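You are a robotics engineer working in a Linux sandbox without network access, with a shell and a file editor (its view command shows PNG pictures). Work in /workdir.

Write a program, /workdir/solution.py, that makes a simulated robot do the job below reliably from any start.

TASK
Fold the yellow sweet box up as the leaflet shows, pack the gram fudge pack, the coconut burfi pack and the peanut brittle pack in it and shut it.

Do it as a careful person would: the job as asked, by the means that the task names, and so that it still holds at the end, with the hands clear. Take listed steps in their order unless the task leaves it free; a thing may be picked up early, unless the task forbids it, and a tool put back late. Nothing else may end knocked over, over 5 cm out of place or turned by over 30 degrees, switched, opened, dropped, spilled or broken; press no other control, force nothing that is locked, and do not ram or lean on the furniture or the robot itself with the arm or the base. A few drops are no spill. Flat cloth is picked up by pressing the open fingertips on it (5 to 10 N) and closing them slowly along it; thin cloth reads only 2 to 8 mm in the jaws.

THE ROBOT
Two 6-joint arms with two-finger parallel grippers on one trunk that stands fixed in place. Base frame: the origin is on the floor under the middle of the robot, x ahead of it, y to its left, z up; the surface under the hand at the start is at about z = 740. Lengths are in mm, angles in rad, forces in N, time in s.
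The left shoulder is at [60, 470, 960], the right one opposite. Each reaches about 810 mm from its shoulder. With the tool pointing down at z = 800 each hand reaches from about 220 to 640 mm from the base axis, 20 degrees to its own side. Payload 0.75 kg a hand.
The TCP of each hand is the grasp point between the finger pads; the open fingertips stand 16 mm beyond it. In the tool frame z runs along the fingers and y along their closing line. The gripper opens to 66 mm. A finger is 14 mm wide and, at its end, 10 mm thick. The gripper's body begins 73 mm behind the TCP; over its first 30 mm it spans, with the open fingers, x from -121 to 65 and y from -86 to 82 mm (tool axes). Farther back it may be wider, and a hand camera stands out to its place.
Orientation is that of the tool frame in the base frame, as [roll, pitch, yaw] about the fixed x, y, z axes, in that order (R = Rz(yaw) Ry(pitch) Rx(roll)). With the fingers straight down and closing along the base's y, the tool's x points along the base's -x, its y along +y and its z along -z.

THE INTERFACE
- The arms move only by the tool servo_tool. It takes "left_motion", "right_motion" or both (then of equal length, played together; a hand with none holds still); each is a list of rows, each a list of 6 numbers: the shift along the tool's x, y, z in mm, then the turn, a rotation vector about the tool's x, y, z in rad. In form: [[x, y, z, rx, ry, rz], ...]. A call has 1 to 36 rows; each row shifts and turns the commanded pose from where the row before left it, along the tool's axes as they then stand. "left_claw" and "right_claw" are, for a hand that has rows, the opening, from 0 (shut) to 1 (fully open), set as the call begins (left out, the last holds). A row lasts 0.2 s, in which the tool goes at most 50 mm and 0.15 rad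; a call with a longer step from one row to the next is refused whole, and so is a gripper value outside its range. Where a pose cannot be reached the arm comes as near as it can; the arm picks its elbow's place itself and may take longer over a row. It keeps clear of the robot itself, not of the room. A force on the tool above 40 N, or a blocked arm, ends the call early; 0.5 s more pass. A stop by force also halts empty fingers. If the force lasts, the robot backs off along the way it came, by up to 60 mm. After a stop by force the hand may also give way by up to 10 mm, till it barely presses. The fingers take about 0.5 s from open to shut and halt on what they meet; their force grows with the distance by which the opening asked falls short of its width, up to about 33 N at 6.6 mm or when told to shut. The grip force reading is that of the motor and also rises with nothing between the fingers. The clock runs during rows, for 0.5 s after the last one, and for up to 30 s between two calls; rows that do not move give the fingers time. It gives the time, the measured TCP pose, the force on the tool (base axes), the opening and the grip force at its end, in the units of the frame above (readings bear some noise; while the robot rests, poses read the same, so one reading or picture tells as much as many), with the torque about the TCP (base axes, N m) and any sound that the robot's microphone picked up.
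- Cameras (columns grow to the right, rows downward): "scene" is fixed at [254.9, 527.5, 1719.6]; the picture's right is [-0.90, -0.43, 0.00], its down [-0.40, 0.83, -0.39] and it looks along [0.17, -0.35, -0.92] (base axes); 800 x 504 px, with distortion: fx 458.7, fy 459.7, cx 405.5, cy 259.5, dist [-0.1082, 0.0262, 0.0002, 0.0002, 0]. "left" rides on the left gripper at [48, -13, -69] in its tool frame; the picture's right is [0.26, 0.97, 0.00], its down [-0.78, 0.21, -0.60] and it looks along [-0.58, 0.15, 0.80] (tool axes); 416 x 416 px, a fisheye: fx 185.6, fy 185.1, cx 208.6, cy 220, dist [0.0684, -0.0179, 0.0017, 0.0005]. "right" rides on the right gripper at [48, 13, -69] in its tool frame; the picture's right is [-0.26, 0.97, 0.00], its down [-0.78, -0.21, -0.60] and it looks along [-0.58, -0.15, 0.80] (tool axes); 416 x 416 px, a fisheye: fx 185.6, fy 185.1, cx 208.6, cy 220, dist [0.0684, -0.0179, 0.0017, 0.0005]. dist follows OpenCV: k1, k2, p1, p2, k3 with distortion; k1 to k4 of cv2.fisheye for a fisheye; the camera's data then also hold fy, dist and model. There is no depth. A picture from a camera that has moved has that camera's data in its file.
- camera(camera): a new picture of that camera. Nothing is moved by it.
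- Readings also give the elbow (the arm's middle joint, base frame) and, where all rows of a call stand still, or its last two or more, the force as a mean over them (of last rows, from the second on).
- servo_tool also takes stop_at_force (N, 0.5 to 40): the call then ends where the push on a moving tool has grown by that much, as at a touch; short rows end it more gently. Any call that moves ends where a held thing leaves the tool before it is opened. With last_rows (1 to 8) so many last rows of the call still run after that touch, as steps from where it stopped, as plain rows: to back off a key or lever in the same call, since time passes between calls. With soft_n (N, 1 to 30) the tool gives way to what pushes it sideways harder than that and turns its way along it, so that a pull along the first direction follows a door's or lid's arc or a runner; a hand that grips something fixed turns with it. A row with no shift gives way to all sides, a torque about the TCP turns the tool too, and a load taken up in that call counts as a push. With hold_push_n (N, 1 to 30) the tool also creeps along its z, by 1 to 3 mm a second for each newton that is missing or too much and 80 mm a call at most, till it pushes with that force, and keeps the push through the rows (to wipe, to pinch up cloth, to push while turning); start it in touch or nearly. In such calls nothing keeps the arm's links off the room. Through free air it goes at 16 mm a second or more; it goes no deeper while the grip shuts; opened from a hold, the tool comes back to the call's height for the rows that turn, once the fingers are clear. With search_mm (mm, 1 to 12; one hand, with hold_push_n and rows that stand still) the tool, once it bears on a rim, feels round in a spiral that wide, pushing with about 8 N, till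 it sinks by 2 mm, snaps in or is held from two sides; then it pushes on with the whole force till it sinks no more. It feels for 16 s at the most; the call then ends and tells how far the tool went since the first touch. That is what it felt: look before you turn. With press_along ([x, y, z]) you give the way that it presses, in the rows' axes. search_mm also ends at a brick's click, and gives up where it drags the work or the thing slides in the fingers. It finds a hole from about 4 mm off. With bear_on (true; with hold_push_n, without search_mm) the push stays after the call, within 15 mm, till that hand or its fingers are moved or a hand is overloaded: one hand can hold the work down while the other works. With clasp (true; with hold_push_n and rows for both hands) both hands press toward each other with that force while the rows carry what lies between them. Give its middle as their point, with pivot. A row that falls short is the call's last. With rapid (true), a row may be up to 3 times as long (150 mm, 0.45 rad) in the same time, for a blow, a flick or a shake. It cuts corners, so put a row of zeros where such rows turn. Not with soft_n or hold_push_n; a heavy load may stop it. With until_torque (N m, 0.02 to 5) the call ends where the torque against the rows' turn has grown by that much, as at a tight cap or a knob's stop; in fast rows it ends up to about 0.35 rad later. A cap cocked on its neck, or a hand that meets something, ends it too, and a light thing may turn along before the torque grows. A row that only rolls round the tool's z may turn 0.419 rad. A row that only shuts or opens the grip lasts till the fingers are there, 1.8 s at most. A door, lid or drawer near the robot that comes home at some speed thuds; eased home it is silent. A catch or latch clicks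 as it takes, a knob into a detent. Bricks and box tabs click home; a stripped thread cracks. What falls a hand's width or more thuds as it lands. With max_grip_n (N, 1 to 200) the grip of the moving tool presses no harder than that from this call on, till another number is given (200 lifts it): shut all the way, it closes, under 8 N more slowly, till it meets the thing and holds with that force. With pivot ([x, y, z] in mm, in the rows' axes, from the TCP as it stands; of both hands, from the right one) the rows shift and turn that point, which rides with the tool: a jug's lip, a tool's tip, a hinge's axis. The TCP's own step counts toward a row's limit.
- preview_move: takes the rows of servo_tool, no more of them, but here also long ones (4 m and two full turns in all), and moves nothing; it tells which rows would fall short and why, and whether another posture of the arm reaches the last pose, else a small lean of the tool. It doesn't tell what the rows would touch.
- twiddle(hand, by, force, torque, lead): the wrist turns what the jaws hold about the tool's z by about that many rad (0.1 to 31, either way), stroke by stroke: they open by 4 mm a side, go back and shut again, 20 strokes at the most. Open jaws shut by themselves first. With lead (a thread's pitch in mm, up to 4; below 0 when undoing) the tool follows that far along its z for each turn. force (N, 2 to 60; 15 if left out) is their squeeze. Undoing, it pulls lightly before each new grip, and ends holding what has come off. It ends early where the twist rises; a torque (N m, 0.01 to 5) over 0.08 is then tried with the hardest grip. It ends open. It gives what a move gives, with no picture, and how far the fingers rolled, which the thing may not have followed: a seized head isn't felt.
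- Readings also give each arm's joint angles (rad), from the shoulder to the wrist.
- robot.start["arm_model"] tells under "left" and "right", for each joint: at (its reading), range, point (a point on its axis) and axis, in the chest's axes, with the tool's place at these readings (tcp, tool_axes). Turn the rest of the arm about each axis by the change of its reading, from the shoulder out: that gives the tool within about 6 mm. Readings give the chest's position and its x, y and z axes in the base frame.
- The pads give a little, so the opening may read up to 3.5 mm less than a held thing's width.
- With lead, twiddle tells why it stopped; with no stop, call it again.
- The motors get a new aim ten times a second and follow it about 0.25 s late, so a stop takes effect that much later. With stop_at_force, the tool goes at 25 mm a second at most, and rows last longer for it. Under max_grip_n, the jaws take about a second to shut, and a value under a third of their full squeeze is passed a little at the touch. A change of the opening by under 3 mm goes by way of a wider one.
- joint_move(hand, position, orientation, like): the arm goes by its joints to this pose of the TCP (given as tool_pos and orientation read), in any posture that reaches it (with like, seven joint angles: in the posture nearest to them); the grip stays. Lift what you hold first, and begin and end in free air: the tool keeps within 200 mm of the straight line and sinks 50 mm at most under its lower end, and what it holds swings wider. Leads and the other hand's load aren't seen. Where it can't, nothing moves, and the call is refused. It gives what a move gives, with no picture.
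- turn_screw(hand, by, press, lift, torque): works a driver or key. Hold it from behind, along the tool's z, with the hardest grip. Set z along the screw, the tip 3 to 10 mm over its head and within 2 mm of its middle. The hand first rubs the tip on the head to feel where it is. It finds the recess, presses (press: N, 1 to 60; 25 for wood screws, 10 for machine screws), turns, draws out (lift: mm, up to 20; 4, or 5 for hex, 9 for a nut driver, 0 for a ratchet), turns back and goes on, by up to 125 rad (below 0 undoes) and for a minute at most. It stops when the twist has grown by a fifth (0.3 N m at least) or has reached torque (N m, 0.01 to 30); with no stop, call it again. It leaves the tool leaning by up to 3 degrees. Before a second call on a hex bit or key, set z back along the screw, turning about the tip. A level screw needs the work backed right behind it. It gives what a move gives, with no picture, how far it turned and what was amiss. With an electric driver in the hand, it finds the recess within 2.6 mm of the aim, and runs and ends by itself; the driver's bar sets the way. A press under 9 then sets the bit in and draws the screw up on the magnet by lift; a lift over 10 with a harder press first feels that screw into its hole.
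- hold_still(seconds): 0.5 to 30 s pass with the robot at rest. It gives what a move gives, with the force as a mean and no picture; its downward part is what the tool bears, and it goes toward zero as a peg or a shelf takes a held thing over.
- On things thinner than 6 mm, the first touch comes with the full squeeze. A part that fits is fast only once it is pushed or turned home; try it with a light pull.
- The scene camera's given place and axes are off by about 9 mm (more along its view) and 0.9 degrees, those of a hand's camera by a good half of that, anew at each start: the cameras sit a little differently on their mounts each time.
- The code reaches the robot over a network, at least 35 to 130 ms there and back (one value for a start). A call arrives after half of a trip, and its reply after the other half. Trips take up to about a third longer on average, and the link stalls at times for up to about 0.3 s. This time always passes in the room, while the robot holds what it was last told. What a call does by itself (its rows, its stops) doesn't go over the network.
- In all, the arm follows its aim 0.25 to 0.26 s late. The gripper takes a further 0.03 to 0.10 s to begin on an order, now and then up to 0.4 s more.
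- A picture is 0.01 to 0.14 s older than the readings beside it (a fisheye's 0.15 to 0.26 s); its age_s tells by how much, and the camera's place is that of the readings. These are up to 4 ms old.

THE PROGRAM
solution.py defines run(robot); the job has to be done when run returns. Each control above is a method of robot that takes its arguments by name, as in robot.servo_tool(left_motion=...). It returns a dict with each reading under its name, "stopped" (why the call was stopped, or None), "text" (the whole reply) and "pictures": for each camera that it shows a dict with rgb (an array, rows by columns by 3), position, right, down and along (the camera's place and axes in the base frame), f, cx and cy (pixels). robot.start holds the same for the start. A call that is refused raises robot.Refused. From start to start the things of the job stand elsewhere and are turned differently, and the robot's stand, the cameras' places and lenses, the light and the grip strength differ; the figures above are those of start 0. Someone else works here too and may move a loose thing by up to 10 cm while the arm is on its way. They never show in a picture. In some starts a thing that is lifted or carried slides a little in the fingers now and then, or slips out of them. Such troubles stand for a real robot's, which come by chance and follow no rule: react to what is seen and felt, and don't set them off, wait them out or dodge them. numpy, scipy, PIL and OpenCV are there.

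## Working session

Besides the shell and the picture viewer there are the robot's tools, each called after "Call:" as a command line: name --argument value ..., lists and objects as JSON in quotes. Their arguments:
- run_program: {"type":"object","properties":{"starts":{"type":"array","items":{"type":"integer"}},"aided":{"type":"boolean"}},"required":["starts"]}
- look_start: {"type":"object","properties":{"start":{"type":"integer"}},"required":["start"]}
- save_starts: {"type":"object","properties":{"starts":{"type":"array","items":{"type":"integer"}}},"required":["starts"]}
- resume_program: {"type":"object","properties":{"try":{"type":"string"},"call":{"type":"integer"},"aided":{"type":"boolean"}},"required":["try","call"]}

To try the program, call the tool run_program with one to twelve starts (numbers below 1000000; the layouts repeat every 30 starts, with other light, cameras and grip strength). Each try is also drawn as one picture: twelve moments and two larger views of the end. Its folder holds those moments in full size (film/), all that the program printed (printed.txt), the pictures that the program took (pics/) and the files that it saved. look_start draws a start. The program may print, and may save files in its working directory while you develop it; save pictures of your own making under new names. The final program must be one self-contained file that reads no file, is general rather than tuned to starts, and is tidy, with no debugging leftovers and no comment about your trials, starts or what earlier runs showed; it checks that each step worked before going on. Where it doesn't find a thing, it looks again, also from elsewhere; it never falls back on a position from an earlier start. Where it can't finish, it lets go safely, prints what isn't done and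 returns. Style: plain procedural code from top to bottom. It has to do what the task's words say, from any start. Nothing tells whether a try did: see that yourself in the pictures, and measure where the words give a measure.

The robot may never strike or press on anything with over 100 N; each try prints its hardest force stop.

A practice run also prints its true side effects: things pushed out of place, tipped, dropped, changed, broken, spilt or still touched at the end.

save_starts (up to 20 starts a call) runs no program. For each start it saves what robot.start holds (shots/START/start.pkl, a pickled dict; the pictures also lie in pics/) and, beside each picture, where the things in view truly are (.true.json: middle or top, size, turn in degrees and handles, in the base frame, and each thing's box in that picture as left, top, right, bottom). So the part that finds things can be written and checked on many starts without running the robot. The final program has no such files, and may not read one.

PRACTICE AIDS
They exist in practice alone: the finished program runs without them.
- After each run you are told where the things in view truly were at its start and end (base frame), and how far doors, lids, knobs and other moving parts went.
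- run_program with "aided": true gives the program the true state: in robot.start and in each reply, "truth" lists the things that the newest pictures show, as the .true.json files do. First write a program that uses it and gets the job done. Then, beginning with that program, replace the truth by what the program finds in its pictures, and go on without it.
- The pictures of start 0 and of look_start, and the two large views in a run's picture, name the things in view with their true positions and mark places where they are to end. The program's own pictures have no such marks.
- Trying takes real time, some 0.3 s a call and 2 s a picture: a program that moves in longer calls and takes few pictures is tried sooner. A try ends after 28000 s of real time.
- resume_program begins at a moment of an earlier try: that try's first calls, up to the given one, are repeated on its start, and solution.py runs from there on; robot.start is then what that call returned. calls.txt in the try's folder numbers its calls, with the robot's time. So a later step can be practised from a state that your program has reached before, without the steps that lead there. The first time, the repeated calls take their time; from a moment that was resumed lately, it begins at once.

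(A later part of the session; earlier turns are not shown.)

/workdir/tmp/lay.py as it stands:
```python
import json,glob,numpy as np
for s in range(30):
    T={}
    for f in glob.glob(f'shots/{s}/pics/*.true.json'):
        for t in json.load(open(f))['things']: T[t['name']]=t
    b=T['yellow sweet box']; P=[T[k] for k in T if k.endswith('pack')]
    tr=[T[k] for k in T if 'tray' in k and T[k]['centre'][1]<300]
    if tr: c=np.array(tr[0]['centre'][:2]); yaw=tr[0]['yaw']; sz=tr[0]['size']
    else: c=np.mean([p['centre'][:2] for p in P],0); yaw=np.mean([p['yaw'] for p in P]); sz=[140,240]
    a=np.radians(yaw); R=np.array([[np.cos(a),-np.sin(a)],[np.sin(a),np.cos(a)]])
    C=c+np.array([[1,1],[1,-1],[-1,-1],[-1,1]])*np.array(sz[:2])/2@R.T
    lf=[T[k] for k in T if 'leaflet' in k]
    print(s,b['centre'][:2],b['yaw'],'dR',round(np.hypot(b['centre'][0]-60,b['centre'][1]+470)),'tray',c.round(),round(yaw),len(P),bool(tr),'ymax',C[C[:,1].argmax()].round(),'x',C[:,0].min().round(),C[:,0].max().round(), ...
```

```bash
cd /workdir; cat src/a_arm.py
```

```text
"""Folds the yellow sweet box, packs the three sweet packs in it and shuts it.

Lengths are in mm. Poses are 4 x 4 matrices. The box frame has its origin in the
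middle of the box's floor, x to the right and y toward the lid.
"""
import cv2
import numpy as np
from scipy.ndimage import map_coordinates
from scipy.optimize import least_squares
from scipy.spatial.transform import Rotation, Slerp

TABLE = 740.0
HANDS = ("left", "right")
SIDE = {"left": -1.0, "right": 1.0}
UP = np.array([0.0, 0.0, 1.0])

UPPER_ARM, ELBOW_OFFSET, FOREARM, HAND_LENGTH = 300.0, 59.55, 300.0, 199.7
JOINT_LOW = np.array([-3.054, -1.815, 0.22, -3.054, -1.832, -3.054])
JOINT_HIGH = np.array([3.054, 1.221, 3.106, 3.054, 2.199, 3.054])
JOINT_STIFFNESS = np.array([43.0, 265.0, 227.0, 10.4, 37.0, 10.4])
JOINT_LAG = np.radians([0.15, 1.1, 0.27, 0.15, 0.22, 0.15])
TIP, PAD, OPENING = 16.0, 10.0, 66.0

world = {}


class Trouble(Exception):
    """A step did not work and cannot be put right."""


# ---------------------------------------------------------------- geometry

def unit(v):
    v = np.asarray(v, float)
    return v / np.linalg.norm(v)


def sind(degrees):
    return np.sin(np.radians(degrees))


def cosd(degrees):
    return np.cos(np.radians(degrees))


def wrap(degrees):
    return (degrees + 180.0) % 360.0 - 180.0


def rot_y(a):
    c, s = np.cos(a), np.sin(a)
    return np.array([[c, 0, s], [0, 1, 0], [-s, 0, c]])


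def rot_z(a):
    c, s = np.cos(a), np.sin(a)
    return np.array([[c, -s, 0], [s, c, 0], [0, 0, 1]])


def rotation(vector):
    return cv2.Rodrigues(np.asarray(vector, float))[0]


def rotation_vector(matrix):
    return Rotation.from_matrix(matrix).as_rotvec()


def pose(position=(0, 0, 0), axes=np.eye(3)):
    result = np.eye(4)
    result[:3, :3], result[:3, 3] = axes, position
    return result


def inverse(p):
    return pose(-p[:3, :3].T @ p[:3, 3], p[:3, :3].T)


def apply(p, points):
    return np.asarray(points, float) @ p[:3, :3].T + p[:3, 3]


def turn_about(point, axis, degrees):
    axes = rotation(unit(axis) * np.radians(degrees))
    return pose(point - axes @ np.asarray(point, float), axes)


def flat_pose(x, y, yaw, z=TABLE):
    return pose((x, y, z), rot_z(np.radians(yaw)))


def tool_axes(along, closing):
    z = unit(along)
    y = unit(closing - z * (np.asarray(closing, float) @ z))
    return np.column_stack([np.cross(y, z), y, z])


def leaning(heading, tilt):
    """The direction that points down, tilted toward a heading."""
    return np.array([cosd(heading) * sind(tilt), sind(heading) * sind(tilt), -cosd(tilt)])


def tool_at(point, axes, spot=(0, 0, TIP)):
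    """The tool pose that puts a spot of the tool on a point."""
    return pose(np.asarray(point, float) - axes @ np.asarray(spot, float), axes)


def raised(p, height):
    return pose(UP * height) @ p


# ---------------------------------------------------------------- the arms

def arm_points(hand, q):
    """The tool pose, the elbow and the wrist for these joint angles."""
    axes = rot_z(SIDE[hand] * q[0]) @ rot_y(q[1])
    elbow = world["shoulder"][hand] + axes @ [ELBOW_OFFSET, 0, UPPER_ARM]
    axes = axes @ rot_y(q[2])
    wrist = elbow + axes[:, 2] * FOREARM
    axes = axes @ rot_z(SIDE[hand] * q[3]) @ rot_y(q[4]) @ rot_z(SIDE[hand] * q[5])
    return pose(wrist + axes[:, 2] * HAND_LENGTH, axes), elbow, wrist


def forward(hand, q):
    return arm_points(hand, q)[0]


def joints_for(hand, p, near=None):
    """The joint angles for a tool pose; beyond reach, those of the stretched arm."""
    wrist = p[:3, 3] - p[:3, 2] * HAND_LENGTH - world["shoulder"][hand]
    upper, skew = np.hypot(ELBOW_OFFSET, UPPER_ARM), np.arctan2(ELBOW_OFFSET, UPPER_ARM)
    bend = np.arccos(np.clip((wrist @ wrist - upper ** 2 - FOREARM ** 2) / (2 * upper * FOREARM), -1, 1))
    heading = np.arctan2(wrist[1], wrist[0])
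    lift = (np.arctan2(np.hypot(wrist[0], wrist[1]), wrist[2]) - skew
            - np.arctan2(FOREARM * np.sin(bend), upper + FOREARM * np.cos(bend)))
    m = (rot_z(heading) @ rot_y(lift + bend + skew)).T @ p[:3, :3]
    s = SIDE[hand]
    options = [np.array([s * heading, lift, bend + skew, s * np.arctan2(g * m[1, 2], g * m[0, 2]),
                         g * np.arccos(np.clip(m[2, 2], -1, 1)), s * np.arctan2(g * m[2, 1], -g * m[2, 0])])
               for g in (1, -1)]
    if near is None:
        return options[0]
    for q in options:
        q[3::2] += 2 * np.pi * np.round((near[3::2] - q[3::2]) / (2 * np.pi))
    return min(options, key=lambda q: np.abs(q - near).sum())


def jacobian(hand, q):
    """The tool's shift (m) and turn per joint angle."""
    here = forward(hand, q)
    columns = []
    for step in 1e-5 * np.eye(6):
        there = forward(hand, q + step)
        spin = there[:3, :3] @ here[:3, :3].T
        columns.append(np.r_[(there[:3, 3] - here[:3, 3]) / 1000, spin[2, 1], spin[0, 2], spin[1, 0]] / 1e-5)
    return np.array(columns).T


def read_pose(hand):
    reply = world["reply"]
    return pose(reply[hand + "_tool_pos"], Rotation.from_euler("xyz", reply[hand + "_orientation"]).as_matrix())


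def read_joints(hand):
    coarse = np.delete(world["reply"][hand + "_joint angles"], 2)
    fine = joints_for(hand, read_pose(hand), coarse)
    return fine if np.abs(fine - coarse).max() < 0.02 else coarse


def true_joints(hand):
    return read_joints(hand) + world["offset"][hand]


def true_pose(hand):
    return forward(hand, true_joints(hand))


def aimed_pose(hand):
    return forward(hand, world["aim"][hand])


def gap(hand):
    return world["reply"][hand + "_finger_gap"]


def friction_and_sag(hand, q):
    """How far each joint lags behind its command, and how far the weight pulls it."""
    tool, elbow, wrist = arm_points(hand, q)
    out = rot_z(SIDE[hand] * q[0])[:, 0]
    levers = (np.array([elbow, wrist, tool[:3, 3]]) - world["shoulder"][hand]) @ out
    load = levers @ [0.0092, 0.0092, 0.004]
    return JOINT_LAG, np.radians([0, 0.2 * load - 0.95, 0.1, 0, 0, 0])


def start_arms(robot):
    start = robot.start
    world.update(robot=robot, reply=start, sounds="")
    world["shoulder"] = {h: np.array(start["arm_model"][h]["point"][1]) + [0, 0, 960] for h in HANDS}
    for key in ("offset", "lead", "trim"):
        world[key] = {h: np.zeros(6) for h in HANDS}
    world["push"] = {h: np.zeros(3) for h in HANDS}
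    world["spot"] = {h: np.zeros(3) for h in HANDS}
    world["aim"] = {h: read_joints(h) for h in HANDS}
    world["command"] = {h: read_pose(h) for h in HANDS}


def between(a, b, count):
    turns = Slerp([0, 1], Rotation.from_matrix([a[:3, :3], b[:3, :3]]))
    return [pose(a[:3, 3] + (b[:3, 3] - a[:3, 3]) * t, turns(t).as_matrix())
            for t in np.arange(1, count + 1) / count]


def steps_between(a, b, step, turn):
    angle = np.linalg.norm(rotation_vector(a[:3, :3].T @ b[:3, :3]))
    return max(1, int(np.ceil(max(np.linalg.norm(b[:3, 3] - a[:3, 3]) / step, angle / turn) - 1e-6)))


def joint_path(hand, poses, step=25.0, turn=0.1):
    """Joint angles along straight lines through the poses."""
    q, path = world["aim"][hand], []
    last = forward(hand, q)
    for goal in poses:
        for p in between(last, goal, steps_between(last, goal, step, turn)):
            q = joints_for(hand, p, q)
            path.append(q)
        last = goal
    return path


def spring_for(hand, q, force):
    """How far the joints give way when the hand presses with this force at its spot of contact."""
    lever = forward(hand, q)[:3, :3] @ world["spot"][hand] / 1000
    return jacobian(hand, q).T @ np.r_[force, np.cross(lever, force)] / JOINT_STIFFNESS


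def command_for(hand, q):
    """The pose to command so that the soft joints come to q and press with the hand's push."""
    lag, sag = friction_and_sag(hand, q)
    world["lead"][hand] = np.clip(world["lead"][hand] + 12 * (q - world["aim"][hand]), -lag, lag)
    world["aim"][hand] = q
    spring = spring_for(hand, q, world["push"][hand])
    return forward(hand, q - world["offset"][hand] + world["lead"][hand] + world["trim"][hand] + spring - sag)


def play(paths, grips=None, parts=1, **options):
    """Plays joint paths, one entry a row. Returns False if the robot stopped them early."""
    count = max(len(path) for path in paths.values())
    rows = {hand: [] for hand in paths}
    for i in range(count):
        goals = {h: command_for(h, path[min(i, len(path) - 1)]) for h, path in paths.items()}
        pieces = max(parts, *(steps_between(world["command"][h], goals[h], 48.0, 0.145) for h in paths))
        for hand in paths:
            for p in between(world["command"][hand], goals[hand], pieces):
                step = inverse(world["command"][hand]) @ p
                rows[hand].append(np.r_[step[:3, 3], rotation_vector(step[:3, :3])].tolist())
                world["command"][hand] = p
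    for first in range(0, max(len(r) for r in rows.values()), 36):
        call = {hand + "_motion": rows[hand][first:first + 36] for hand in paths}
        for hand, width in (grips or {}).items():
            call[hand + "_claw"] = float(np.clip(width / OPENING, 0, 1))
        world["reply"] = reply = world["robot"].servo_tool(**call, **options)
        world["sounds"] += str(reply.get("sound", ""))
        if reply["stopped"]:
            for hand in paths:
                world["command"][hand] = read_pose(hand)
                world["aim"][hand] = true_joints(hand)
                world["lead"][hand], world["trim"][hand] = np.zeros(6), np.zeros(6)
                world["push"][hand] = np.zeros(3)
            return False
    return True


def move(hand, *poses, grip=None, step=25.0, turn=0.1, wait=0, **options):
    """Moves a hand along straight lines; the grip (mm) is set as the move begins."""
    path = joint_path(hand, poses, step, turn) or [world["aim"][hand]]
    return play({hand: path + [path[-1]] * wait}, None if grip is None else {hand: grip}, **options)


def set_grip(hand, width, wait=2, **options):
    return move(hand, grip=width, wait=wait, **options)


def press(hand, force, spot=None):
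    """Leans the hand on what it touches with this force (N, base axes) at a spot of the tool."""
    q, before = world["aim"][hand], world["push"][hand]
    if spot is not None:
        world["spot"][hand] = np.asarray(spot, float)
    change = np.asarray(force, float) - before
    world["lead"][hand] = np.clip(world["lead"][hand] + 6 * spring_for(hand, q, change), -JOINT_LAG, JOINT_LAG)
    world["push"][hand] = np.asarray(force, float)
    return play({hand: [q]}, parts=int(np.linalg.norm(change) / 4) + 2)


def settle(hand, tolerance=0.8, tries=4):
    """Trims the command until the hand, in free air, stands where it is aimed."""
    for _ in range(tries):
        q = world["aim"][hand]
        miss = q - true_joints(hand)
        effect = jacobian(hand, q) * miss
        if np.linalg.norm(effect[:3].sum(1)) * 1000 < tolerance and np.linalg.norm(effect[3:].sum(1)) < 0.008:
            return
        matters = np.maximum(np.linalg.norm(effect[:3], axis=0) * 1000, np.abs(miss) * 120) > 0.4 * tolerance
        lead = np.where(matters, np.sign(miss) * friction_and_sag(hand, q)[0], world["lead"][hand])
        onward = matters & (lead * world["lead"][hand] > 0)
        trim = world["trim"][hand] + np.where(onward, miss, np.where(matters, 0.5 * miss, 0))
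        world["trim"][hand], world["lead"][hand] = np.clip(trim, -0.04, 0.04), lead
        move(hand)


def swing_path(hand, goal):
    """A path that is straight in the joints."""
    q, target = world["aim"][hand], joints_for(hand, goal)
    count = int(max(np.abs(target - q).max() / 0.11, np.linalg.norm(goal[:3, 3] - aimed_pose(hand)[:3, 3]) / 32)) + 1
    world["trim"][hand] = np.zeros(6)
    return [q + (target - q) * (i + 1) / count for i in range(count)]


def swing(hand, goal, grip=None):
    return play({hand: swing_path(hand, goal)}, None if grip is None else {hand: grip})
```

```bash
cd /workdir; cat src/b_cam.py src/c_survey.py
```

```text
# ---------------------------------------------------------------- cameras

def given_camera(picture):
    axes = np.column_stack([picture["right"], picture["down"], picture["along"]])
    return pose(picture["position"], Rotation.from_matrix(axes).as_matrix())


def project(picture, camera, points):
    q = (np.asarray(points, float) - camera[:3, 3]) @ camera[:3, :3]
    k = picture["dist"]
    if picture["model"] == "fisheye":
        radius = np.hypot(q[..., 0], q[..., 1]) + 1e-9
        t = np.minimum(np.arctan2(radius, q[..., 2]), 1.7)
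        scale = t * (1 + t ** 2 * (k[0] + t ** 2 * (k[1] + t ** 2 * (k[2] + t ** 2 * k[3])))) / radius
        x, y = q[..., 0] * scale, q[..., 1] * scale
    else:
        depth = np.maximum(q[..., 2], 1e-3)
        a, b = q[..., 0] / depth, q[..., 1] / depth
        r2 = np.minimum(a * a + b * b, 3.0)
        scale = 1 + r2 * (k[0] + r2 * (k[1] + r2 * k[4]))
        x = a * scale + 2 * k[2] * a * b + k[3] * (r2 + 2 * a * a)
        y = b * scale + k[2] * (r2 + 2 * b * b) + 2 * k[3] * a * b
    return np.stack([picture["f"] * x + picture["cx"], picture["fy"] * y + picture["cy"]], -1)


def sample(image, pixels):
    return map_coordinates(image, [pixels[..., 1], pixels[..., 0]], order=1)


def prepare(picture, name):
    """Adds to a picture what the searches need, and the arms' readings at that moment."""
    rgb = cv2.GaussianBlur(picture["rgb"].astype(np.float32), (0, 0), 0.7)
    return dict(picture, name=name, smooth=rgb, bright=rgb.max(-1),
                yellow=(rgb[..., 1] - rgb[..., 2]) / (rgb[..., 1] + rgb[..., 2] + 8),
                joints={h: read_joints(h) for h in HANDS}, gaps={h: gap(h) for h in HANDS})


def look(name):
    if name in HANDS:
        world["reply"] = world["robot"].hold_still(seconds=0.5)
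    return prepare(world["robot"].camera(camera=name)["pictures"][name], name)


def camera_of(picture):
    name = picture["name"]
    if name == "scene":
        return world["mount"][name]
    return forward(name, picture["joints"][name] + world["offset"][name]) @ world["mount"][name]


def nudged(p, change):
    return pose(p[:3, 3] + change[:3], rotation(change[3:6]) @ p[:3, :3])


def image_normals(picture, camera, points, tangents, outward):
    """The pixels of edge points and the edges' outward normals in the picture."""
    pixels = project(picture, camera, points)
    along = project(picture, camera, points + 0.5 * tangents) - pixels
    normals = np.stack([along[:, 1], -along[:, 0]], -1) / (np.linalg.norm(along, axis=1, keepdims=True) + 1e-9)
    sign = ((project(picture, camera, points + 0.5 * outward) - pixels) * normals).sum(1)
    return pixels, normals * np.where(sign < 0, -1, 1)[:, None]


def peaks(response, places):
    """The place and height of each row's maximum, and whether it is a true peak."""
    k = np.clip(response.argmax(1), 1, response.shape[1] - 2)
    a, b, c = (response[np.arange(len(k)), k + d] for d in (-1, 0, 1))
    shift = np.clip(0.5 * (a - c) / (a - 2 * b + c - 1e-9), -1, 1) * (places[1] - places[0])
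    return places[k] + shift, b, (b >= a) & (b >= c) & (a > 0) & (c > 0)


def top_view(picture, xs, ys, height=TABLE):
    """The picture resampled on a level grid; rows follow xs and columns ys."""
    grid = np.stack(np.meshgrid(xs, ys, [height], indexing="ij"), -1)[:, :, 0]
    pixels = project(picture, camera_of(picture), grid).astype(np.float32)
    return cv2.remap(picture["smooth"], pixels[..., 0], pixels[..., 1], cv2.INTER_LINEAR)


# ---------------------------------------------------------------- calibration

CARD = 1.6
HALF_OUTLINE = np.array([
    (10, -133.2), (94, -133.2), (94, -131.7), (128, -129.5), (151.2, -114.5), (151.2, -66), (151.5, -62.2),
    (169.5, -62.2), (169.5, -59), (245.7, -56), (245.7, -44), (247.6, -43), (247.6, -20), (245.7, -19),
    (245.7, 19), (247.6, 20), (247.6, 43), (245.7, 44), (245.7, 56), (169.5, 59), (169.5, 62.2), (151.5, 62.2),
    (151.2, 66), (151.2, 115), (128, 130), (98, 132), (98, 137), (110, 141.5), (126.5, 153.5), (151.9, 185),
    (151.9, 226), (87.5, 249), (87.5, 254), (83.7, 254), (83.7, 300), (79.5, 310.5), (73.5, 316.5), (63, 321.2),
    (0, 321.2)])
OUTLINE = np.vstack([HALF_OUTLINE, HALF_OUTLINE[-2::-1] * [-1, 1]])


def edge_samples(corners, spacing=6.0):
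    """Points, tangents and outward normals along a counterclockwise chain of corners."""
    points, tangents = [], []
    for a, b in zip(corners[:-1], corners[1:]):
        length = np.linalg.norm(b - a)
        count = max(1, int((length - 3) / spacing)) if length > 7 else 0
        for i in range(count):
            tangents.append(np.r_[(b - a) / length, 0])
            points.append(np.r_[a, 0] + tangents[-1] * (1.5 + (length - 3) * (i + 0.5) / count))
    points, tangents = np.reshape(points, (-1, 3)), np.reshape(tangents, (-1, 3))
    return points, tangents, np.cross(tangents, UP)


def outline_edges(picture, camera, box, reach):
    """Finds the flat blank's outline within reach (pixels) of where it is expected."""
    points, tangents, outward = edge_samples(OUTLINE)
    points = points + UP * CARD
    pixels, normals = image_normals(picture, camera, apply(box, points), tangents @ box[:3, :3].T,
                                    outward @ box[:3, :3].T)
    places = np.arange(-reach - 2, reach + 2.01, 0.5)
    scan = pixels[:, None] + normals[:, None] * places[:, None]
    yellow, bright = sample(picture["yellow"], scan), sample(picture["bright"], scan)
    alike = np.minimum(bright[:, :-4], bright[:, 4:]) > 0.5 * np.maximum(bright[:, :-4], bright[:, 4:])
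    fall = (yellow[:, :-4] - yellow[:, 4:]) * (alike & (yellow[:, :-4] > 0.25) & (yellow[:, 4:] > 0.03))
    shift, height, good = peaks(fall, places[2:-2])
    good &= height > 0.08
    return points[good], (pixels + normals * shift[:, None])[good], normals[good]


def edge_misses(picture, camera, points, pixels, normals):
    return ((project(picture, camera, points) - pixels) * normals).sum(1)


def camera_on_blank(picture, box, reaches):
    """The camera pose that best lays the blank's outline on the picture, and the edges found."""
    guess, change = camera_of(picture), np.zeros(6)
    scale = np.array([20, 20, 20, 0.07, 0.07, 0.07])
    for reach in reaches:
        points, pixels, normals = outline_edges(picture, nudged(guess, change * scale), box, reach)

        def misses(x):
            return np.r_[edge_misses(picture, nudged(guess, x * scale), apply(box, points), pixels, normals), x]

        change = least_squares(misses, change, loss="cauchy", f_scale=max(0.5, reach / 4)).x
    return (points, pixels, normals), np.abs(misses(change)[:-6])


def finger_edges(hand, opening):
    """Points, tangents and outward directions on the outline of the two fingertips."""
    points, tangents, outward = [], [], []
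    for side in (-1, 1):
        far = side * SIDE[hand] > 0
        front, back = np.array([8.56, side * opening / 2, TIP]), np.array([-1.76, side * opening / 2, TIP])
        inside = np.array([3, side * (opening / 2 + 2), 0])
        lines = [(front, unit(back - front), np.linspace(2, 8, 6)),
                 (back, np.array([-0.099 if far else -0.211, 0, -1]), np.linspace(2, 18, 10)),
                 (front, np.array([0.244 if far else 0.218, side * 0.35, -1]), np.linspace(2, 18, 10))]
        for origin, direction, places in lines:
            for t in places:
                points.append(origin + direction * t)
                tangents.append(direction)
                outward.append(unit(points[-1] - inside))
    return np.array(points), np.array(tangents), np.array(outward)


def find_fingers(picture, mount):
    """Finds the open fingertips in a hand's picture; they show how its camera sits."""
    points, tangents, outward = finger_edges(picture["name"], OPENING)
    normals = image_normals(picture, mount, points, tangents, outward)[1]
    red = picture["smooth"][..., 0]
    shifts = np.stack(np.meshgrid(*[np.arange(-13, 13.1)] * 3), -1).reshape(-1, 3)
    pixels = project(picture, mount, points - shifts[:, None])
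    contrast = np.log((sample(red, pixels + 2 * normals) + 25) / (sample(red, pixels - 2 * normals) + 25))
    shift = shifts[np.clip(contrast, -0.5, 0.5).mean(1).argmax()]
    for reach in (4, 2, 2):
        pixels, places = project(picture, mount, points - shift), np.arange(-reach - 1, reach + 1.01, 0.25)
        scan = sample(red, pixels[:, None] + normals[:, None] * places[:, None])
        rise = scan[:, 8:] - scan[:, :-8]
        weight = np.maximum(rise - 0.5 * rise.max(1, keepdims=True), 0) + 1e-9
        pixels = pixels + normals * ((weight * places[4:-4]).sum(1) / weight.sum(1))[:, None]
        good = rise.max(1) > 12
        shift = least_squares(lambda x: np.r_[edge_misses(picture, mount, points - x, pixels, normals) * good, x / 20],
                              shift, loss="cauchy", f_scale=0.5).x
    return shift, (points[good], pixels[good], normals[good])


def find_blank(pictures):
    """Searches the whole table for the flat blank. Returns x, y, yaw and a score up to 1."""
    cell = 4.0
    xs, ys = np.arange(-200, 1000, cell), np.arange(-450, 1000, cell)
    votes = np.zeros((len(xs), len(ys)), np.float32)
    for picture in pictures:
        rgb = top_view(picture, xs, ys)
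        yellow = (rgb[..., 1] - rgb[..., 2]) / (rgb[..., 1] + rgb[..., 2] + 8)
        is_yellow = (yellow > 0.3) & (rgb[..., 1] > 0.68 * rgb[..., 0]) & (rgb[..., 1] < rgb[..., 0] * 1.05)
        votes += np.where(is_yellow, 1, np.where(rgb.max(-1) > 70, -1, 0))
    votes, best, half = np.clip(votes, -1, 1), (0, 0, 0, -1), 88
    for yaw in range(-180, 180, 3):
        corners = OUTLINE @ rot_z(np.radians(yaw))[:2, :2].T / cell + half
        shape = cv2.fillPoly(np.zeros((2 * half + 1, 2 * half + 1), np.float32),
                             [np.round(corners[:, ::-1]).astype(np.int32)], 1)
        template = 2 * shape - cv2.dilate(shape, np.ones((9, 9)))
        scores = cv2.matchTemplate(votes, template, cv2.TM_CCORR) / shape.sum()
        row, column = np.unravel_index(scores.argmax(), scores.shape)
        best = max(best, (xs[row + half], ys[column + half], yaw, scores.max()), key=lambda b: b[3])
    return best


def calibrate(pictures, fingers):
    """Fits the joints' offsets, the cameras' mounts and the blank's place to pictures of the flat blank."""
    place, mounts = np.array(world["place"]), world["given"]
    scale = np.r_[[20, 20, 5], [0.035] * 12, ([5] * 3 + [0.007] * 3) * 2, [8] * 3 + [0.012] * 3]

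    def adopt(x):
        x = x * scale
        world["place"] = place + x[:3]
        world["offset"] = {"left": x[3:9], "right": x[9:15]}
        world["mount"] = {name: nudged(mounts[name], x[i:i + 6])
                          for name, i in (("left", 15), ("right", 21), ("scene", 27))}
        return flat_pose(*world["place"])

    def misses(x):
        box = adopt(x)
        parts = [edge_misses(p, camera_of(p), apply(box, e[0]), e[1], e[2]) for p, e in views]
        parts += [edge_misses(p, world["mount"][p["name"]], *e) for p, e in fingers]
        return np.concatenate(parts + [x])

    views = []
    for picture in pictures:
        edges, miss = camera_on_blank(picture, flat_pose(*place), (24, 16, 10, 6, 4, 2.5))
        if np.sum(miss < 0.7) > max(35, 0.6 * len(miss)):
            views.append((picture, edges))
    x = least_squares(misses, np.zeros(len(scale)), loss="soft_l1", max_nfev=25).x
    for reach in (4, 2):
        box = adopt(x)
        views = [(p, outline_edges(p, camera_of(p), box, reach)) for p in pictures]
        x = least_squares(misses, x, loss="cauchy", f_scale=0.6, max_nfev=15).x
    box = adopt(x)
    return [np.sum(np.abs(edge_misses(p, camera_of(p), apply(box, e[0]), e[1], e[2])) < 1) for p, e in views]


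# ---------------------------------------------------------------- looking round

PARK = {"left": (250, 640, 980), "right": (330, -200, 980)}


def downward(hand, position, roll=0.0):
    """The tool pose at a position with the fingers down and the wrist's roll in degrees."""
    out = np.asarray(position, float) - world["shoulder"][hand]
    return pose(position, tool_axes(-UP, rot_z(np.radians(roll)) @ np.cross(UP, out)))


def park(hand):
    swing(hand, downward(hand, PARK[hand]))


def survey_poses(hand, count):
    """Poses that differ widely in every joint and from which the hand's camera sees the blank."""
    middle = apply(flat_pose(*world["place"]), (0, 40, 0))
    low, high = {"left": ((290, -150, 110), (500, 170, 190)), "right": ((280, -330, 120), (450, -60, 190))}[hand]
    random, options = np.random.default_rng(0), []
    while len(options) < 150:
        position = random.uniform(low, high) + [0, middle[1], TABLE]
        along = leaning(random.uniform(0, 360), random.uniform(0, 40 if hand == "left" else 50))
        p = pose(position, tool_axes(along, leaning(random.uniform(0, 360), 90)))
        q = joints_for(hand, p)
        tool, _, wrist = arm_points(hand, q)
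        camera = p @ world["mount"][hand]
        if (np.allclose(tool, p, atol=0.01) and np.all(q > JOINT_LOW + 0.1) and np.all(q < JOINT_HIGH - 0.1)
                and q[4] > 0.3 and abs(q[3]) < 1.1 and abs(q[5]) < 1.9 and 230 < wrist[0] < 580
                and apply(p, (-121, 0, -100))[0] < 570 and unit(middle - camera[:3, 3]) @ camera[:3, 2] > 0.85):
            options.append(q)
    options, chosen = np.array(options), [world["aim"][hand]]
    spread = options.std(0)
    for _ in range(count):
        distances = np.linalg.norm((options[:, None] - np.array(chosen)) / spread, axis=2).min(1)
        chosen.append(options[distances.argmax()])
    return [forward(hand, q) for q in sorted(chosen[1:], key=lambda q: q[5])]


def survey():
    """Finds the blank, looks at it from many sides and so learns where hands and cameras truly are."""
    start = {name: prepare(picture, name) for name, picture in world["robot"].start["pictures"].items()}
    world["given"] = {h: inverse(read_pose(h)) @ given_camera(start[h]) for h in HANDS}
    world["given"]["scene"] = given_camera(start["scene"])
    world["mount"], fingers = dict(world["given"]), []
    for hand in HANDS:
        shift, edges = find_fingers(start[hand], world["given"][hand])
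        world["mount"][hand] = pose(shift) @ world["given"][hand]
        fingers.append((start[hand], edges))
    park("left")
    pictures = [look("scene"), start["left"]]
    *world["place"], score = find_blank(pictures)
    if score < 0.5:
        raise Trouble("the flat box was not found")
    for hand, count in (("left", 8), ("right", 6)):
        for p in survey_poses(hand, count):
            swing(hand, p)
            pictures.append(look(hand))
        park(hand)
    return calibrate(pictures, fingers)
```

```bash
cd /workdir; cat src/d_box.py src/f_fold.py dev/h.py dev/e16.py; cat b tr lastlog; ls runs | tail -5
```

```text
# ---------------------------------------------------------------- the box as a chain of panels

def side_panels(side, s):
    corners = {
        "outer": [(97, -62.2), (169.5, -62.2), (169.5, 62.2), (97, 62.2)],
        "top": [(169.5, -59), (175.3, -59), (175.3, 59), (169.5, 59)],
        "inner": [(175.3, -59), (245.7, -56), (245.7, 56), (175.3, 59)],
        "front ear": [(94.1, -131.7), (128, -129.5), (151.2, -114.5), (151.2, -66), (94.1, -63.5)],
        "back ear": [(94.1, 63.5), (151.2, 66), (151.2, 115), (128, 130), (94.1, 132)],
        "wing": [(87.5, 137), (98, 137), (110, 141.5), (126.5, 153.5), (151.9, 185), (151.9, 226), (87.5, 249)]}
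    parents = {"outer": "floor", "top": side + " outer", "inner": side + " top", "front ear": "front",
               "back ear": "back", "wing": "lid"}
    return {side + " " + name: (parents[name], (s * points[0][0], 0), (s, 0), np.array(points)[::s] * [s, 1])
            for name, points in corners.items()}


# name: parent, a point of the crease, the way the flat panel points from it, corners on the flat blank
PANELS = {
    "floor": (None, (0, 0), (1, 0), np.array([(-97, -61), (97, -61), (97, 61), (-97, 61)])),
    "front": ("floor", (0, -61), (0, -1), np.array([(-94.1, -133.2), (94.1, -133.2), (94.1, -61), (-94.1, -61)])),
    "back": ("floor", (0, 61), (0, 1), np.array([(-94.1, 61), (94.1, 61), (94.1, 133.8), (-94.1, 133.8)])),
    "lid": ("back", (0, 133.8), (0, 1), np.array([(-87.5, 133.8), (87.5, 133.8), (87.5, 253.6), (-87.5, 253.6)])),
    "tuck": ("lid", (0, 253.6), (0, 1), np.array([
        (-83.7, 253.6), (83.7, 253.6), (83.7, 300), (79.5, 310.5), (73.5, 316.5), (63, 321.2), (-63, 321.2),
        (-73.5, 316.5), (-79.5, 310.5), (-83.7, 300)])),
    **side_panels("left", -1), **side_panels("right", 1)}


def panel_poses(box, folds):
    """For each panel, the pose that takes it from the flat blank to where it is."""
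    poses = {"floor": box}
    for name, (parent, point, out, _) in PANELS.items():
        if parent:
            poses[name] = poses[parent] @ turn_about(np.r_[point, CARD / 2], (out[1], -out[0], 0), folds[name])
    return poses


def crease(name, along=0.0, **folds):
    """A frame on a crease: x the way the unfolded panel points, z to its inner side.

    It lies at the blank's coordinate along; folds replace the angles last seen."""
    parent, point, out, _ = PANELS[name]
    point, out = np.r_[point + along * np.abs(out[::-1]), CARD / 2], np.r_[out, 0.0]
    frame = pose(point, np.column_stack([out, np.cross(UP, out), UP]))
    return panel_poses(world["box"], {**world["fold"], **folds})[parent] @ frame


def folded(frame, degrees):
    return frame @ pose(axes=rot_y(-np.radians(degrees)))


# ---------------------------------------------------------------- basic moves

FLIP = pose(axes=rot_z(np.pi))


def easier_flip(hand, poses):
    """Of the two ways to hold the jaws through these poses, the one that suits the wrist."""
    def cost(flip):
        q, worst = None, 0
        for p in poses:
            q = joints_for(hand, p @ flip, q)
            worst = max(worst, np.abs(q[3::2]).max() + 10 * np.maximum(q - JOINT_HIGH, JOINT_LOW - q).clip(0).max())
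        return worst
    return min((np.eye(4), FLIP), key=cost)


def pause(seconds):
    world["reply"] = world["robot"].hold_still(seconds=seconds)


def set_down(hand, p, grip, force, spot=(0, 0, TIP)):
    """Brings the fingertips down on a flat surface and leans on it."""
    swing(hand, raised(p, 60), grip=grip)
    move(hand, raised(p, 6))
    settle(hand)
    move(hand, p, step=3)
    press(hand, -force * UP, spot)


def let_up(hand, height=60):
    press(hand, (0, 0, 0))
    move(hand, raised(aimed_pose(hand), height))


def slide(hand, goal, force):
    """Slides the card under the pressing fingertips until the box lies at the goal."""
    change = goal @ inverse(world["box"])
    target = change @ aimed_pose(hand)
    way = target[:3, 3] - aimed_pose(hand)[:3, 3]
    press(hand, force * (0.4 * way / max(np.linalg.norm(way), 20) - UP))
    move(hand, target, step=8, turn=0.04)
    press(hand, -force * UP)
    world["box"] = goal


def pin(hand, point, force, turn=0.0, grip=OPENING):
    """Pins the card to the table with both fingertips; the slant of the hand lets both bear."""
    point = apply(world["box"], (*point, CARD))
    out = (point - world["shoulder"][hand])[:2]
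    heading = np.degrees(np.arctan2(out[1], out[0])) + turn
    tilt = np.interp(np.linalg.norm(out), (620, 735), (30, 48))
    axes = tool_axes(leaning(heading, tilt), leaning(heading + 90, 90))
    set_down(hand, tool_at(point, axes, (7, 0, TIP)), grip, force, (7, 0, TIP))


def lift_edge(hand, name, along, length, top=42, push=4.0):
    """Lifts a flat panel: the shut fingers push against its edge, which clings to them as they rise."""
    frame = crease(name, along)
    axes = tool_axes(-UP, (1, 0, 0))
    flip = easier_flip(hand, [frame @ tool_at((length, 0, 0), axes)])

    def finger(x, z):
        return frame @ tool_at((x, 0, z - CARD / 2), axes, (0, -PAD, TIP)) @ flip

    set_down(hand, finger(length + 6, 0.3), 0, 2)
    press(hand, -2 * UP - push * frame[:3, 0])
    move(hand, finger(length - 2, 0.3), step=2)
    world["push"][hand] = -push * frame[:3, 0]
    move(hand, *[finger((length - 2) * cosd(a), (length - 2) * sind(a)) for a in range(2, top + 1, 2)])
    world["push"][hand] = np.zeros(3)
    pause(3)
    move(hand, finger(length + 15, length * sind(top)), step=10)
    return finger


def wing_grasp(wall, lid=0.0, wing=0.0):
    return folded(crease("left wing", 203, back=wall, lid=lid), wing) @ tool_at((38, 0, 0), tool_axes((-1, 0, 0), UP))


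def raise_back_wall():
    """Takes the left wing in the jaws and swings the lid and the back wall up."""
    lift_edge("left", "left wing", 205, 64.4)
    observe()
    path = [wing_grasp(a, 0, np.interp(a, (0, 10, 45), (45, 45, 0))) for a in range(0, 100, 3)]
    flip = easier_flip("left", path)
    path = [p @ flip for p in path]
    report("left", path[::16])
    outward = crease("left wing")[:3, 0]
    swing("left", pose(50 * outward + 40 * UP) @ path[0], grip=46)
    move("left", pose(45 * outward) @ path[0])
    settle("left")
    move("left", path[0], step=8)
    set_grip("left", 0)
    log("shut", gap("left"), angles())
    move("left", *path, wait=10); log(miss("left"), gap("left"), angles())
    move("left", *path[:18:-2])
    set_grip("left", 40)
    move("left", aimed_pose("left") @ pose((0, 0, -60)))


def overfold_back_wall(peak):
    """Folds the back wall well over and holds it there, so that it springs back to upright."""
    wall, lid = world["fold"]["back"], world["fold"]["lid"]
    there = [wing_grasp(a, np.interp(a, (wall, peak), (lid, -30))) for a in np.linspace(wall, peak, 24)]
    back = [wing_grasp(a, np.interp(a, (90, peak), (-12, -30))) for a in np.linspace(peak, 90, 10)]
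    flip = easier_flip("left", there)
    report("left", [p @ flip for p in there[::11]])
    swing("left", there[0] @ flip @ pose((0, 0, -60)), grip=46)
    settle("left")
    move("left", there[0] @ flip, step=10)
    set_grip("left", 0)
    move("left", *[p @ flip for p in there]); log(miss("left"), gap("left"), angles())
    pause(10)
    observe()
    move("left", *[p @ flip for p in back])
    set_grip("left", 46)
    move("left", aimed_pose("left") @ pose((0, 0, -60)))


def raise_front_wall(peak):
    finger = lift_edge("left", "front", 35, 72.2)
    observe()
    now = world["fold"]["front"]

    def behind(a, radius=55):
        """The finger's lower corner touches the outside of the wall."""
        return finger(radius * cosd(a) + CARD / 2, radius * sind(a))

    move("left", finger(85, 40), finger(85, 6), step=12)
    path = [finger(72 * cosd(a), 72 * sind(a) - 16) for a in np.arange(max(now, 18), 80, 5)]
    path += [behind(a) for a in np.arange(85, peak, 5)] + [behind(peak)]
    move("left", *path, step=8); log(miss("left"), angles())
    pause(10)
    observe()
    move("left", *[behind(a) for a in np.arange(peak, 75, -10)], finger(30, 100))


# ---------------------------------------------------------------- practice harness
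import pickle, time, os, re
np.set_printoptions(precision=1, suppress=True, linewidth=220)
TR = {}
def log(*a, **k):
    with open('log.txt', 'a') as f: print(*a, file=f, **k)
def short(n): return n.replace('yellow sweet box', 'box').replace('box ', '')
STRICT = [True]
import traceback
def where():
    return '>'.join('%s:%d' % (f.name, f.lineno) if i else f.name for i, f in enumerate(traceback.extract_stack()) if f.filename.endswith('solution.py') and f.name not in ('f', 'where', 'trace', 'play', 'run', '<module>'))
def trace(n, k, rep):
    world['reply'] = rep
    with open('trace.txt', 'a') as f:
        for h in HANDS:
            if h + '_motion' not in k: continue
            B = ebox() if 'bias' in world and 'box' in TR else world['box']
            txt = rep['text']; short = 'SHORT' if ('fell short' in txt or 'falls short' in txt or 'not reach' in txt) else ''
            print(n, h[0], re.sub(r':\d+', '', where()), len(k[h + '_motion']), 'tip', apply(inverse(B) @ true_pose(h), (0, 0, 16)), 'miss', (true_pose(h) - aimed_pose(h))[:3, 3] @ B[:3, :3], 'F', force(h) @ B[:3, :3], 'g', gap(h), short, angles() if 'box' in TR else '', file=f)
class Counting:
    def __init__(s, r): s.r = r; s.n = 0; s.start = r.start; s.Refused = r.Refused; s.note(r.start)
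    def note(s, rep):
        for t in rep.get('truth', []) or []: TR[short(t['name'])] = dict(t, n=s.n)
    def __getattr__(s, name):
        def f(**k):
            rep = getattr(s.r, name)(**k); s.n += 1; s.note(rep)
            if name == 'servo_tool' and 'box' in world: trace(s.n, k, rep)
            if rep.get('stopped'):
                log('  STOP', s.n, rep['stopped'][:90], where())
                if STRICT[0] and 'passed its limit' in rep['stopped']: raise SystemExit
            txt = rep.get('text', '')
            for l in txt.split('\n'):
                if 'sound' in l.lower() or 'click' in l.lower() or 'thud' in l.lower(): log('  SND', s.n, l[:150], [k for k in rep if 'sound' in k or 'hear' in k])
            return rep
        return f
def abbr(k): return ''.join(w[0] for w in k.split()) if k != 'lid' else k
def tbox():
    b = TR['box']; return flat_pose(b['centre'][0], b['centre'][1], b['yaw'])
def angles(all=False):
    n = world['robot'].n
    s = ' '.join('%s=%.0f%s' % (abbr(k), v['now'], '' if v['n'] == n else '?') for k, v in sorted(TR.items()) if 'now' in v and abs(v['now']) > 0.6)
    b = TR['box']; return s + ' | box %s yaw %s tilt %s%s' % (b['centre'], b['yaw'], b['tilt'], '' if b['n'] == n else '?')
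def save(name):
    w = {k: v for k, v in world.items() if k not in ('robot',)}
    w['reply'] = {k: v for k, v in w['reply'].items() if k != 'pictures'}
    run = os.path.basename(os.getcwd())
    pickle.dump((w, TR, world['robot'].n), open('ck_%s.pkl' % name, 'wb')); log('== checkpoint', name, 'call', world['robot'].n, 't', world['reply']['time'])
def load(robot, run, name):
    w, tr, n = pickle.load(open('/workdir/runs/%s/ck_%s.pkl' % (run, name), 'rb'))
    world.update(w); world.setdefault('spot', {h: np.zeros(3) for h in HANDS}); TR.update(tr); world['robot'] = Counting(robot); world['robot'].n = n
    if 'left_tool_pos' in robot.start:
        log('resume diff', np.array(robot.start['left_tool_pos']) - w['reply']['left_tool_pos'], np.array(robot.start['right_tool_pos']) - w['reply']['right_tool_pos'])
def force(h): return np.array(world['reply'][h + '_ft_force'])
def btip(h, spot=(0, 0, TIP)): return apply(inverse(tbox()) @ true_pose(h), spot)
def bias():
    world['bias'] = flat_pose(*world['place']) @ inverse(tbox())
def ebox(): return world['bias'] @ tbox()
def etip(h, spot=(0, 0, TIP)): return apply(inverse(ebox()) @ true_pose(h), spot)
def in_box(point, along, closing, spot=(0, 0, TIP), box=None):
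    return (ebox() if box is None else box) @ tool_at(point, tool_axes(along, closing), spot)
def best_flip(h, p):
    a, b = p, p @ pose(axes=rot_z(np.pi))
    return min((a, b), key=lambda x: abs(joints_for(h, x)[5]))
def down_on(h, p, grip=None, f=3):
    swing(h, raised(p, 60), grip=grip); move(h, raised(p, 6)); settle(h); move(h, p, step=3); press(h, -f * UP)
def tname(n):
    side, _, rest = n.partition(' ')
    if n in ('front', 'back'): return n + ' wall'
    if n == 'tuck': return 'tuck flap'
    if n == 'lid': return n
    return side + ' ' + {'outer': 'outer wall', 'top': 'wall top', 'inner': 'inner wall', 'wing': 'lid wing'}.get(rest, rest)
def observe():
    look('scene')
    world['box'] = ebox()
    world['fold'] = {n: TR.get(tname(n), {}).get('now', 0.0) for n in PANELS}
    log('obs', angles())
def miss(h): return (true_pose(h) - aimed_pose(h))[:3, 3]
def report(h, poses):
    q = None
    for p in poses:
        q = joints_for(h, p, q); e = np.linalg.norm((forward(h, q) - p)[:3, 3])
        log('   q', q, 'tip', p[:3, 3], ('OUT %.0f' % e if e > 0.5 else '') + (' LIMIT' if np.any(q > JOINT_HIGH) or np.any(q < JOINT_LOW) else ''))
def run(robot):
    load(robot, '010_start0', 'cal'); look('scene'); bias(); observe()
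    pin('left', (0, 30), 8, -11); slide('left', flat_pose(335, 340, -85), 8); let_up('left'); park('left'); observe()
    pin('right', (225, 0), 15); observe()
    raise_back_wall(); observe()
    slide('right', flat_pose(420, 330, -95), 15); observe()
    overfold_back_wall(150); observe()
    raise_front_wall(150); park('left'); observe()
    save('walls')
#!/bin/bash
cd /workdir; cat src/[a-y]_*.py dev/h.py "$@" > solution.py; python3 -c "import ast;ast.parse(open('/workdir/solution.py').read())"
#!/bin/bash
n=$(ls /workdir/runs | sort -V | tail -1 | cut -d_ -f1)
d=$(ls -d /workdir/runs/${n}_start${3:-*} | head -1)
awk -v a=$1 -v b=$2 '$1>=a && $1<=b' $d/trace.txt | sed 's/  */ /g; s/\[ /[/g; s/ \]/]/g; s/>move//; s/\.0,/,/g; s/\.0\]/]/g' | cut -c1-${4:-230}
#!/bin/bash
n=$(ls /workdir/runs | sort -V | tail -1 | cut -d_ -f1)
for d in /workdir/runs/${n}_*; do echo "## $d"; cut -c1-${1:-220} $d/log.txt; grep -v '^$' $d/printed.txt | tail -8 | cut -c1-300; done
024_start0
025_start0
026_start0
027_start0
028_start0
```

View /workdir/start0/pics/000_scene.png

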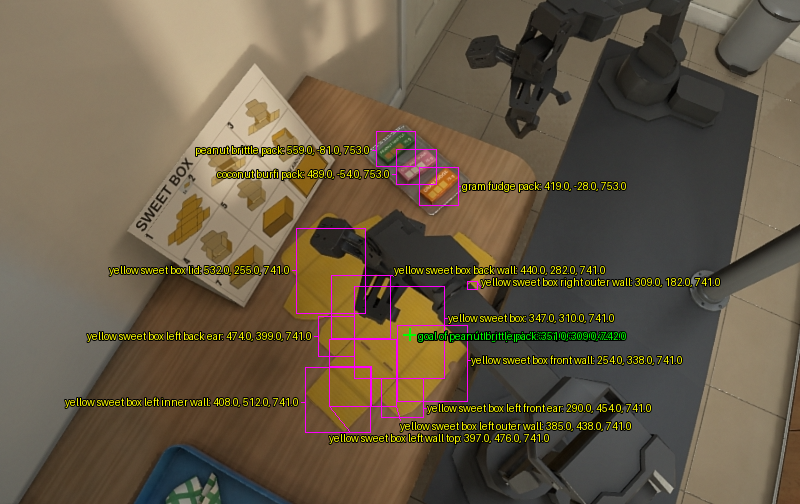

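```bash
cd /workdir; ./tr 46 70; ls runs/028_start0; sed -n 1,30p runs/028_start0/calls.txt | cut -c1-200 | tail -5; grep -n "" runs/028_start0/calls.txt | sed -n 55,66p | cut -c1-400
```

```text
49 l pin>set_down>swing 17 tip [3.9 36.2 63.1] miss [1.5 0.6 -2.] F [-0.7 0.4 2.] g 66.2 | box [347, 310, 741] yaw -107.0 tilt 0
50 l pin>set_down 3 tip [4.4 32.2 9.] miss [2.1 -3.2 -2.] F [-0.2 -6.1 5.1] g 66.2 | box [347, 310, 741] yaw -107.0 tilt 0
51 l pin>set_down>settle 1 tip [2.5 36.9 12.4] miss [0.2 1.2 1.2] F [-1. 1. -4.9] g 66.2 | box [347, 310, 741] yaw -107.0 tilt 0
52 l pin>set_down>settle 1 tip [1.1 36. 10.6] miss [-1.2 0.4 -0.4] F [0.1 -6.3 4.] g 66.2 | box [347, 310, 741] yaw -107.0 tilt 0
53 l pin>set_down>settle 1 tip [2.4 35.6 12.3] miss [0.1 0. 1.2] F [-0.2 3.4 -7.1] g 66.2 | box [347, 310, 741] yaw -107.0 tilt 0
54 l pin>set_down>settle 1 tip [3.5 36.1 12.5] miss [1.1 0.5 1.3] F [1.3 1.3 3.7] g 66.2 | box [347, 310, 741] yaw -107.0 tilt 0
55 l pin>set_down 2 tip [2.7 36.1 6.4] miss [0.4 0.5 1.3] F [-0.9 -6. 6.2] g 66.2 | box [347, 310, 741] yaw -107.0 tilt 0
56 l pin>set_down>press 4 tip [2.9 36.2 5.9] miss [0.5 0.6 0.8] F [1. 2.4 11.5] g 66.2 | box [347, 310, 741] yaw -107.0 tilt 0
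57 l slide>press 2 tip [2.2 36. 5.5] miss [-0.9 0.2 0.5] F [9.9 1.5 16.8] g 66.2 | box [347, 311, 741] yaw -107.0 tilt 0
58 l slide 10 tip [-6.6 26.5 6.2] miss [5.3 5. 1.3] F [3.1 7.6 -0.7] g 65.6 | box [347, 333, 741] yaw -107.0 tilt 0
59 l slide>press 2 tip [-3.4 27.9 7.1] miss [9.7 5.7 2.1] F [-0.4 0.6 -0.5] g 66.0 | box [346, 332, 741] yaw -107.0 tilt 0
60 l let_up>press 4 tip [-0.7 33.5 10.1] miss [12.2 11. 4.9] F [1.7 0.8 -4.3] g 66.0 | box [346, 332, 741] yaw -107.0 tilt 0
61 l let_up 3 tip [-1.2 31.7 59.9] miss [11.8 9.2 -5.3] F [-1.8 3.3 -2.8] g 66.0 | box [346, 332, 741] yaw -107.0 tilt 0
62 l park>swing 36 tip [-21.2 49.2 73.1] miss [244.7 219.2 -153.5] F [-0.8 4.7 -4.] g 66.0 | box [346, 332, 741] yaw -107.0 tilt 0
63 l park>swing 6 tip [-21.2 49.3 73.2] miss [244.6 219.2 -153.4] F [-0.5 4.8 -5.6] g 66.0 | box [346, 332, 741] yaw -107.0 tilt 0
65 r pin>set_down>swing 12 tip [220.4 0.4 70.9] miss [1.3 -0. 5.7] F [14.4 -1. 2.9] g 65.7 | box [346, 332, 741] yaw -107.0 tilt 0
66 r pin>set_down 3 tip [219.3 -1.3 17.2] miss [0.2 -1.7 6.] F [14.8 -0.3 4.1] g 65.7 | box [346, 332, 741] yaw -107.0 tilt 0
67 r pin>set_down>settle 1 tip [215.5 0.2 13.8] miss [-3.3 -0.2 2.4] F [-4.9 0.7 2.8] g 65.7 | box [346, 332, 741] yaw -107.0 tilt 0
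68 r pin>set_down>settle 1 tip [218.7 1.2 9.5] miss [-0.3 0.8 -1.8] F [5.9 0.3 2.9] g 65.7 | box [346, 332, 741] yaw -107.0 tilt 0
69 r pin>set_down>settle 1 tip [220.9 0.4 7.8] miss [1.7 -0.1 -3.3] F [-5.2 1.6 -3.9] g 65.7 | box [346, 332, 741] yaw -107.0 tilt 0
70 r pin>set_down>settle 1 tip [219.9 0.4 8.7] miss [0.8 0.1 -2.4] F [-7.2 -0.5 -5.7] g 65.7 | box [346, 332, 741] yaw -107.0 tilt 0
calls.txt
film
film.png
log.txt
pics
printed.txt
solution.py
trace.txt
26 47.4 s camera
27 50.9 s servo_tool
28 58.2 s servo_tool
29 59.3 s hold_still
30 59.4 s camera
55:55 92.8 s servo_tool
56:56 94.2 s servo_tool
57:57 95.3 s servo_tool
58:58 97.5 s servo_tool
59:59 98.5 s servo_tool
60:60 100.0 s servo_tool
61:61 101.5 s servo_tool
62:62 103.1 s servo_tool
63:63 103.9 s servo_tool
64:64 104.0 s camera
65:65 107.1 s servo_tool
66:66 108.3 s servo_tool
```

```bash
cd /workdir; python3 tmp/lay.py 2>/dev/null | head -40
```

```text
0 [347.0, 310.0] -107.0 dR 831 tray [489. -54.] -111 3 False ymax [402.  54.] x 352.0 626.0 leaf None 
1 [346.0, 372.0] -59.0 dR 889 tray [397. -27.] -138 3 True ymax [369. 109.] x 265.0 529.0 leaf None 
2 [386.0, 340.0] -61.0 dR 873 tray [ 412. -134.] 163 3 True ymax [380.   1.] x 310.0 514.0 leaf None 
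3 [331.0, 346.0] -124.0 dR 860 tray [471. -57.] -48 3 True ymax [513.  75.] x 335.0 607.0 leaf None 
4 [316.0, 381.0] -87.0 dR 889 tray [501.  -3.] 22 3 True ymax [521. 134.] x 391.0 611.0 leaf None 
5 [298.0, 354.0] -86.0 dR 858 tray [458. -51.] 124 3 True ymax [518.  74.] x 319.0 597.0 leaf None 
6 [422.0, 254.0] -50.0 dR 809 tray [ 557. -101.] -97 3 False ymax [446. -17.] x 429.0 684.0 leaf None 
7 [414.0, 261.0] -80.0 dR 812 tray [ 479. -141.] 155 3 True ymax [466.  -3.] x 365.0 593.0 leaf None 
8 [369.0, 272.0] -95.0 dR 804 tray [ 433. -160.] 42 3 True ymax [405. -24.] x 301.0 565.0 leaf None 
9 [351.0, 272.0] -110.0 dR 797 tray [ 393. -130.] 93 3 True ymax [509. -54.] x 270.0 516.0 leaf None 
10 [264.0, 292.0] -77.0 dR 789 tray [490.  23.] 172 3 True ymax [437. 152.] x 404.0 576.0 leaf None 
11 [307.0, 236.0] -101.0 dR 748 tray [489. -45.] 73 3 True ymax [395.  57.] x 354.0 624.0 leaf None 
12 [332.0, 341.0] -93.0 dR 855 tray [396. -59.] 93 3 True ymax [512.  17.] x 273.0 519.0 leaf None 
13 [346.0, 309.0] -99.0 dR 830 tray [516. -14.] -148 3 False ymax [512. 125.] x 393.0 639.0 leaf None 
14 [442.0, 289.0] -58.0 dR 850 tray [ 558. -168.] 22 3 False ymax [578. -31.] x 448.0 668.0 leaf None 
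15 [308.0, 333.0] -87.0 dR 840 tray [404. -99.] 105 3 False ymax [501.  -0.] x 270.0 538.0 leaf None 
16 [414.0, 272.0] -85.0 dR 822 tray [ 514. -151.] 116 3 True ymax [591. -35.] x 375.0 653.0 leaf None 
17 [259.0, 339.0] -78.0 dR 833 tray [451. -54.] 26 3 True ymax [461.  85.] x 335.0 567.0 leaf None 
18 [458.0, 289.0] -57.0 dR 857 tray [ 575. -103.] -115 3 False ymax [496.  11.] x 437.0 713.0 leaf None 
19 [357.0, 259.0] -105.0 dR 787 tray [ 586. -159.] -161 3 False ymax [613. -23.] x 480.0 691.0 leaf None 
20 [363.0, 257.0] -59.0 dR 788 tray [ 348. -144.] 176 3 True ymax [287. -19.] x 270.0 426.0 leaf None 
21 [284.0, 322.0] -106.0 dR 823 tray [476. -33.] -104 3 False ymax [376.  64.] x 343.0 609.0 leaf None 
22 [371.0, 321.0] -97.0 dR 850 tray [470. -85.] -54 3 False ymax [526.  42.] x 332.0 608.0 leaf None 
23 [380.0, 285.0] -69.0 dR 820 tray [ 586. -128.] -154 3 False ymax [596.  11.] x 470.0 701.0 leaf None 
24 [341.0, 386.0] -81.0 dR 901 tray [437. -63.] 171 3 True ymax [387.  66.] x 349.0 525.0 leaf None 
25 [369.0, 338.0] -116.0 dR 865 tray [478.  -7.] 91 3 True ymax [597.  65.] x 357.0 599.0 leaf None 
26 [346.0, 380.0] -78.0 dR 897 tray [523. -45.] -61 3 True ymax [594.  74.] x 384.0 662.0 leaf None 
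27 [432.0, 380.0] -68.0 dR 928 tray [499. -72.] 72 3 False ymax [407.  31.] x 364.0 635.0 leaf None 
28 [342.0, 204.0] -71.0 dR 731 tray [489. -88.] 115 3 True ymax [568.  26.] x 351.0 627.0 leaf None 
29 [401.0, 309.0] -76.0 dR 850 tray [527. -52.] 126 3 True ymax [583.  75.] x 389.0 665.0 leaf None 
```

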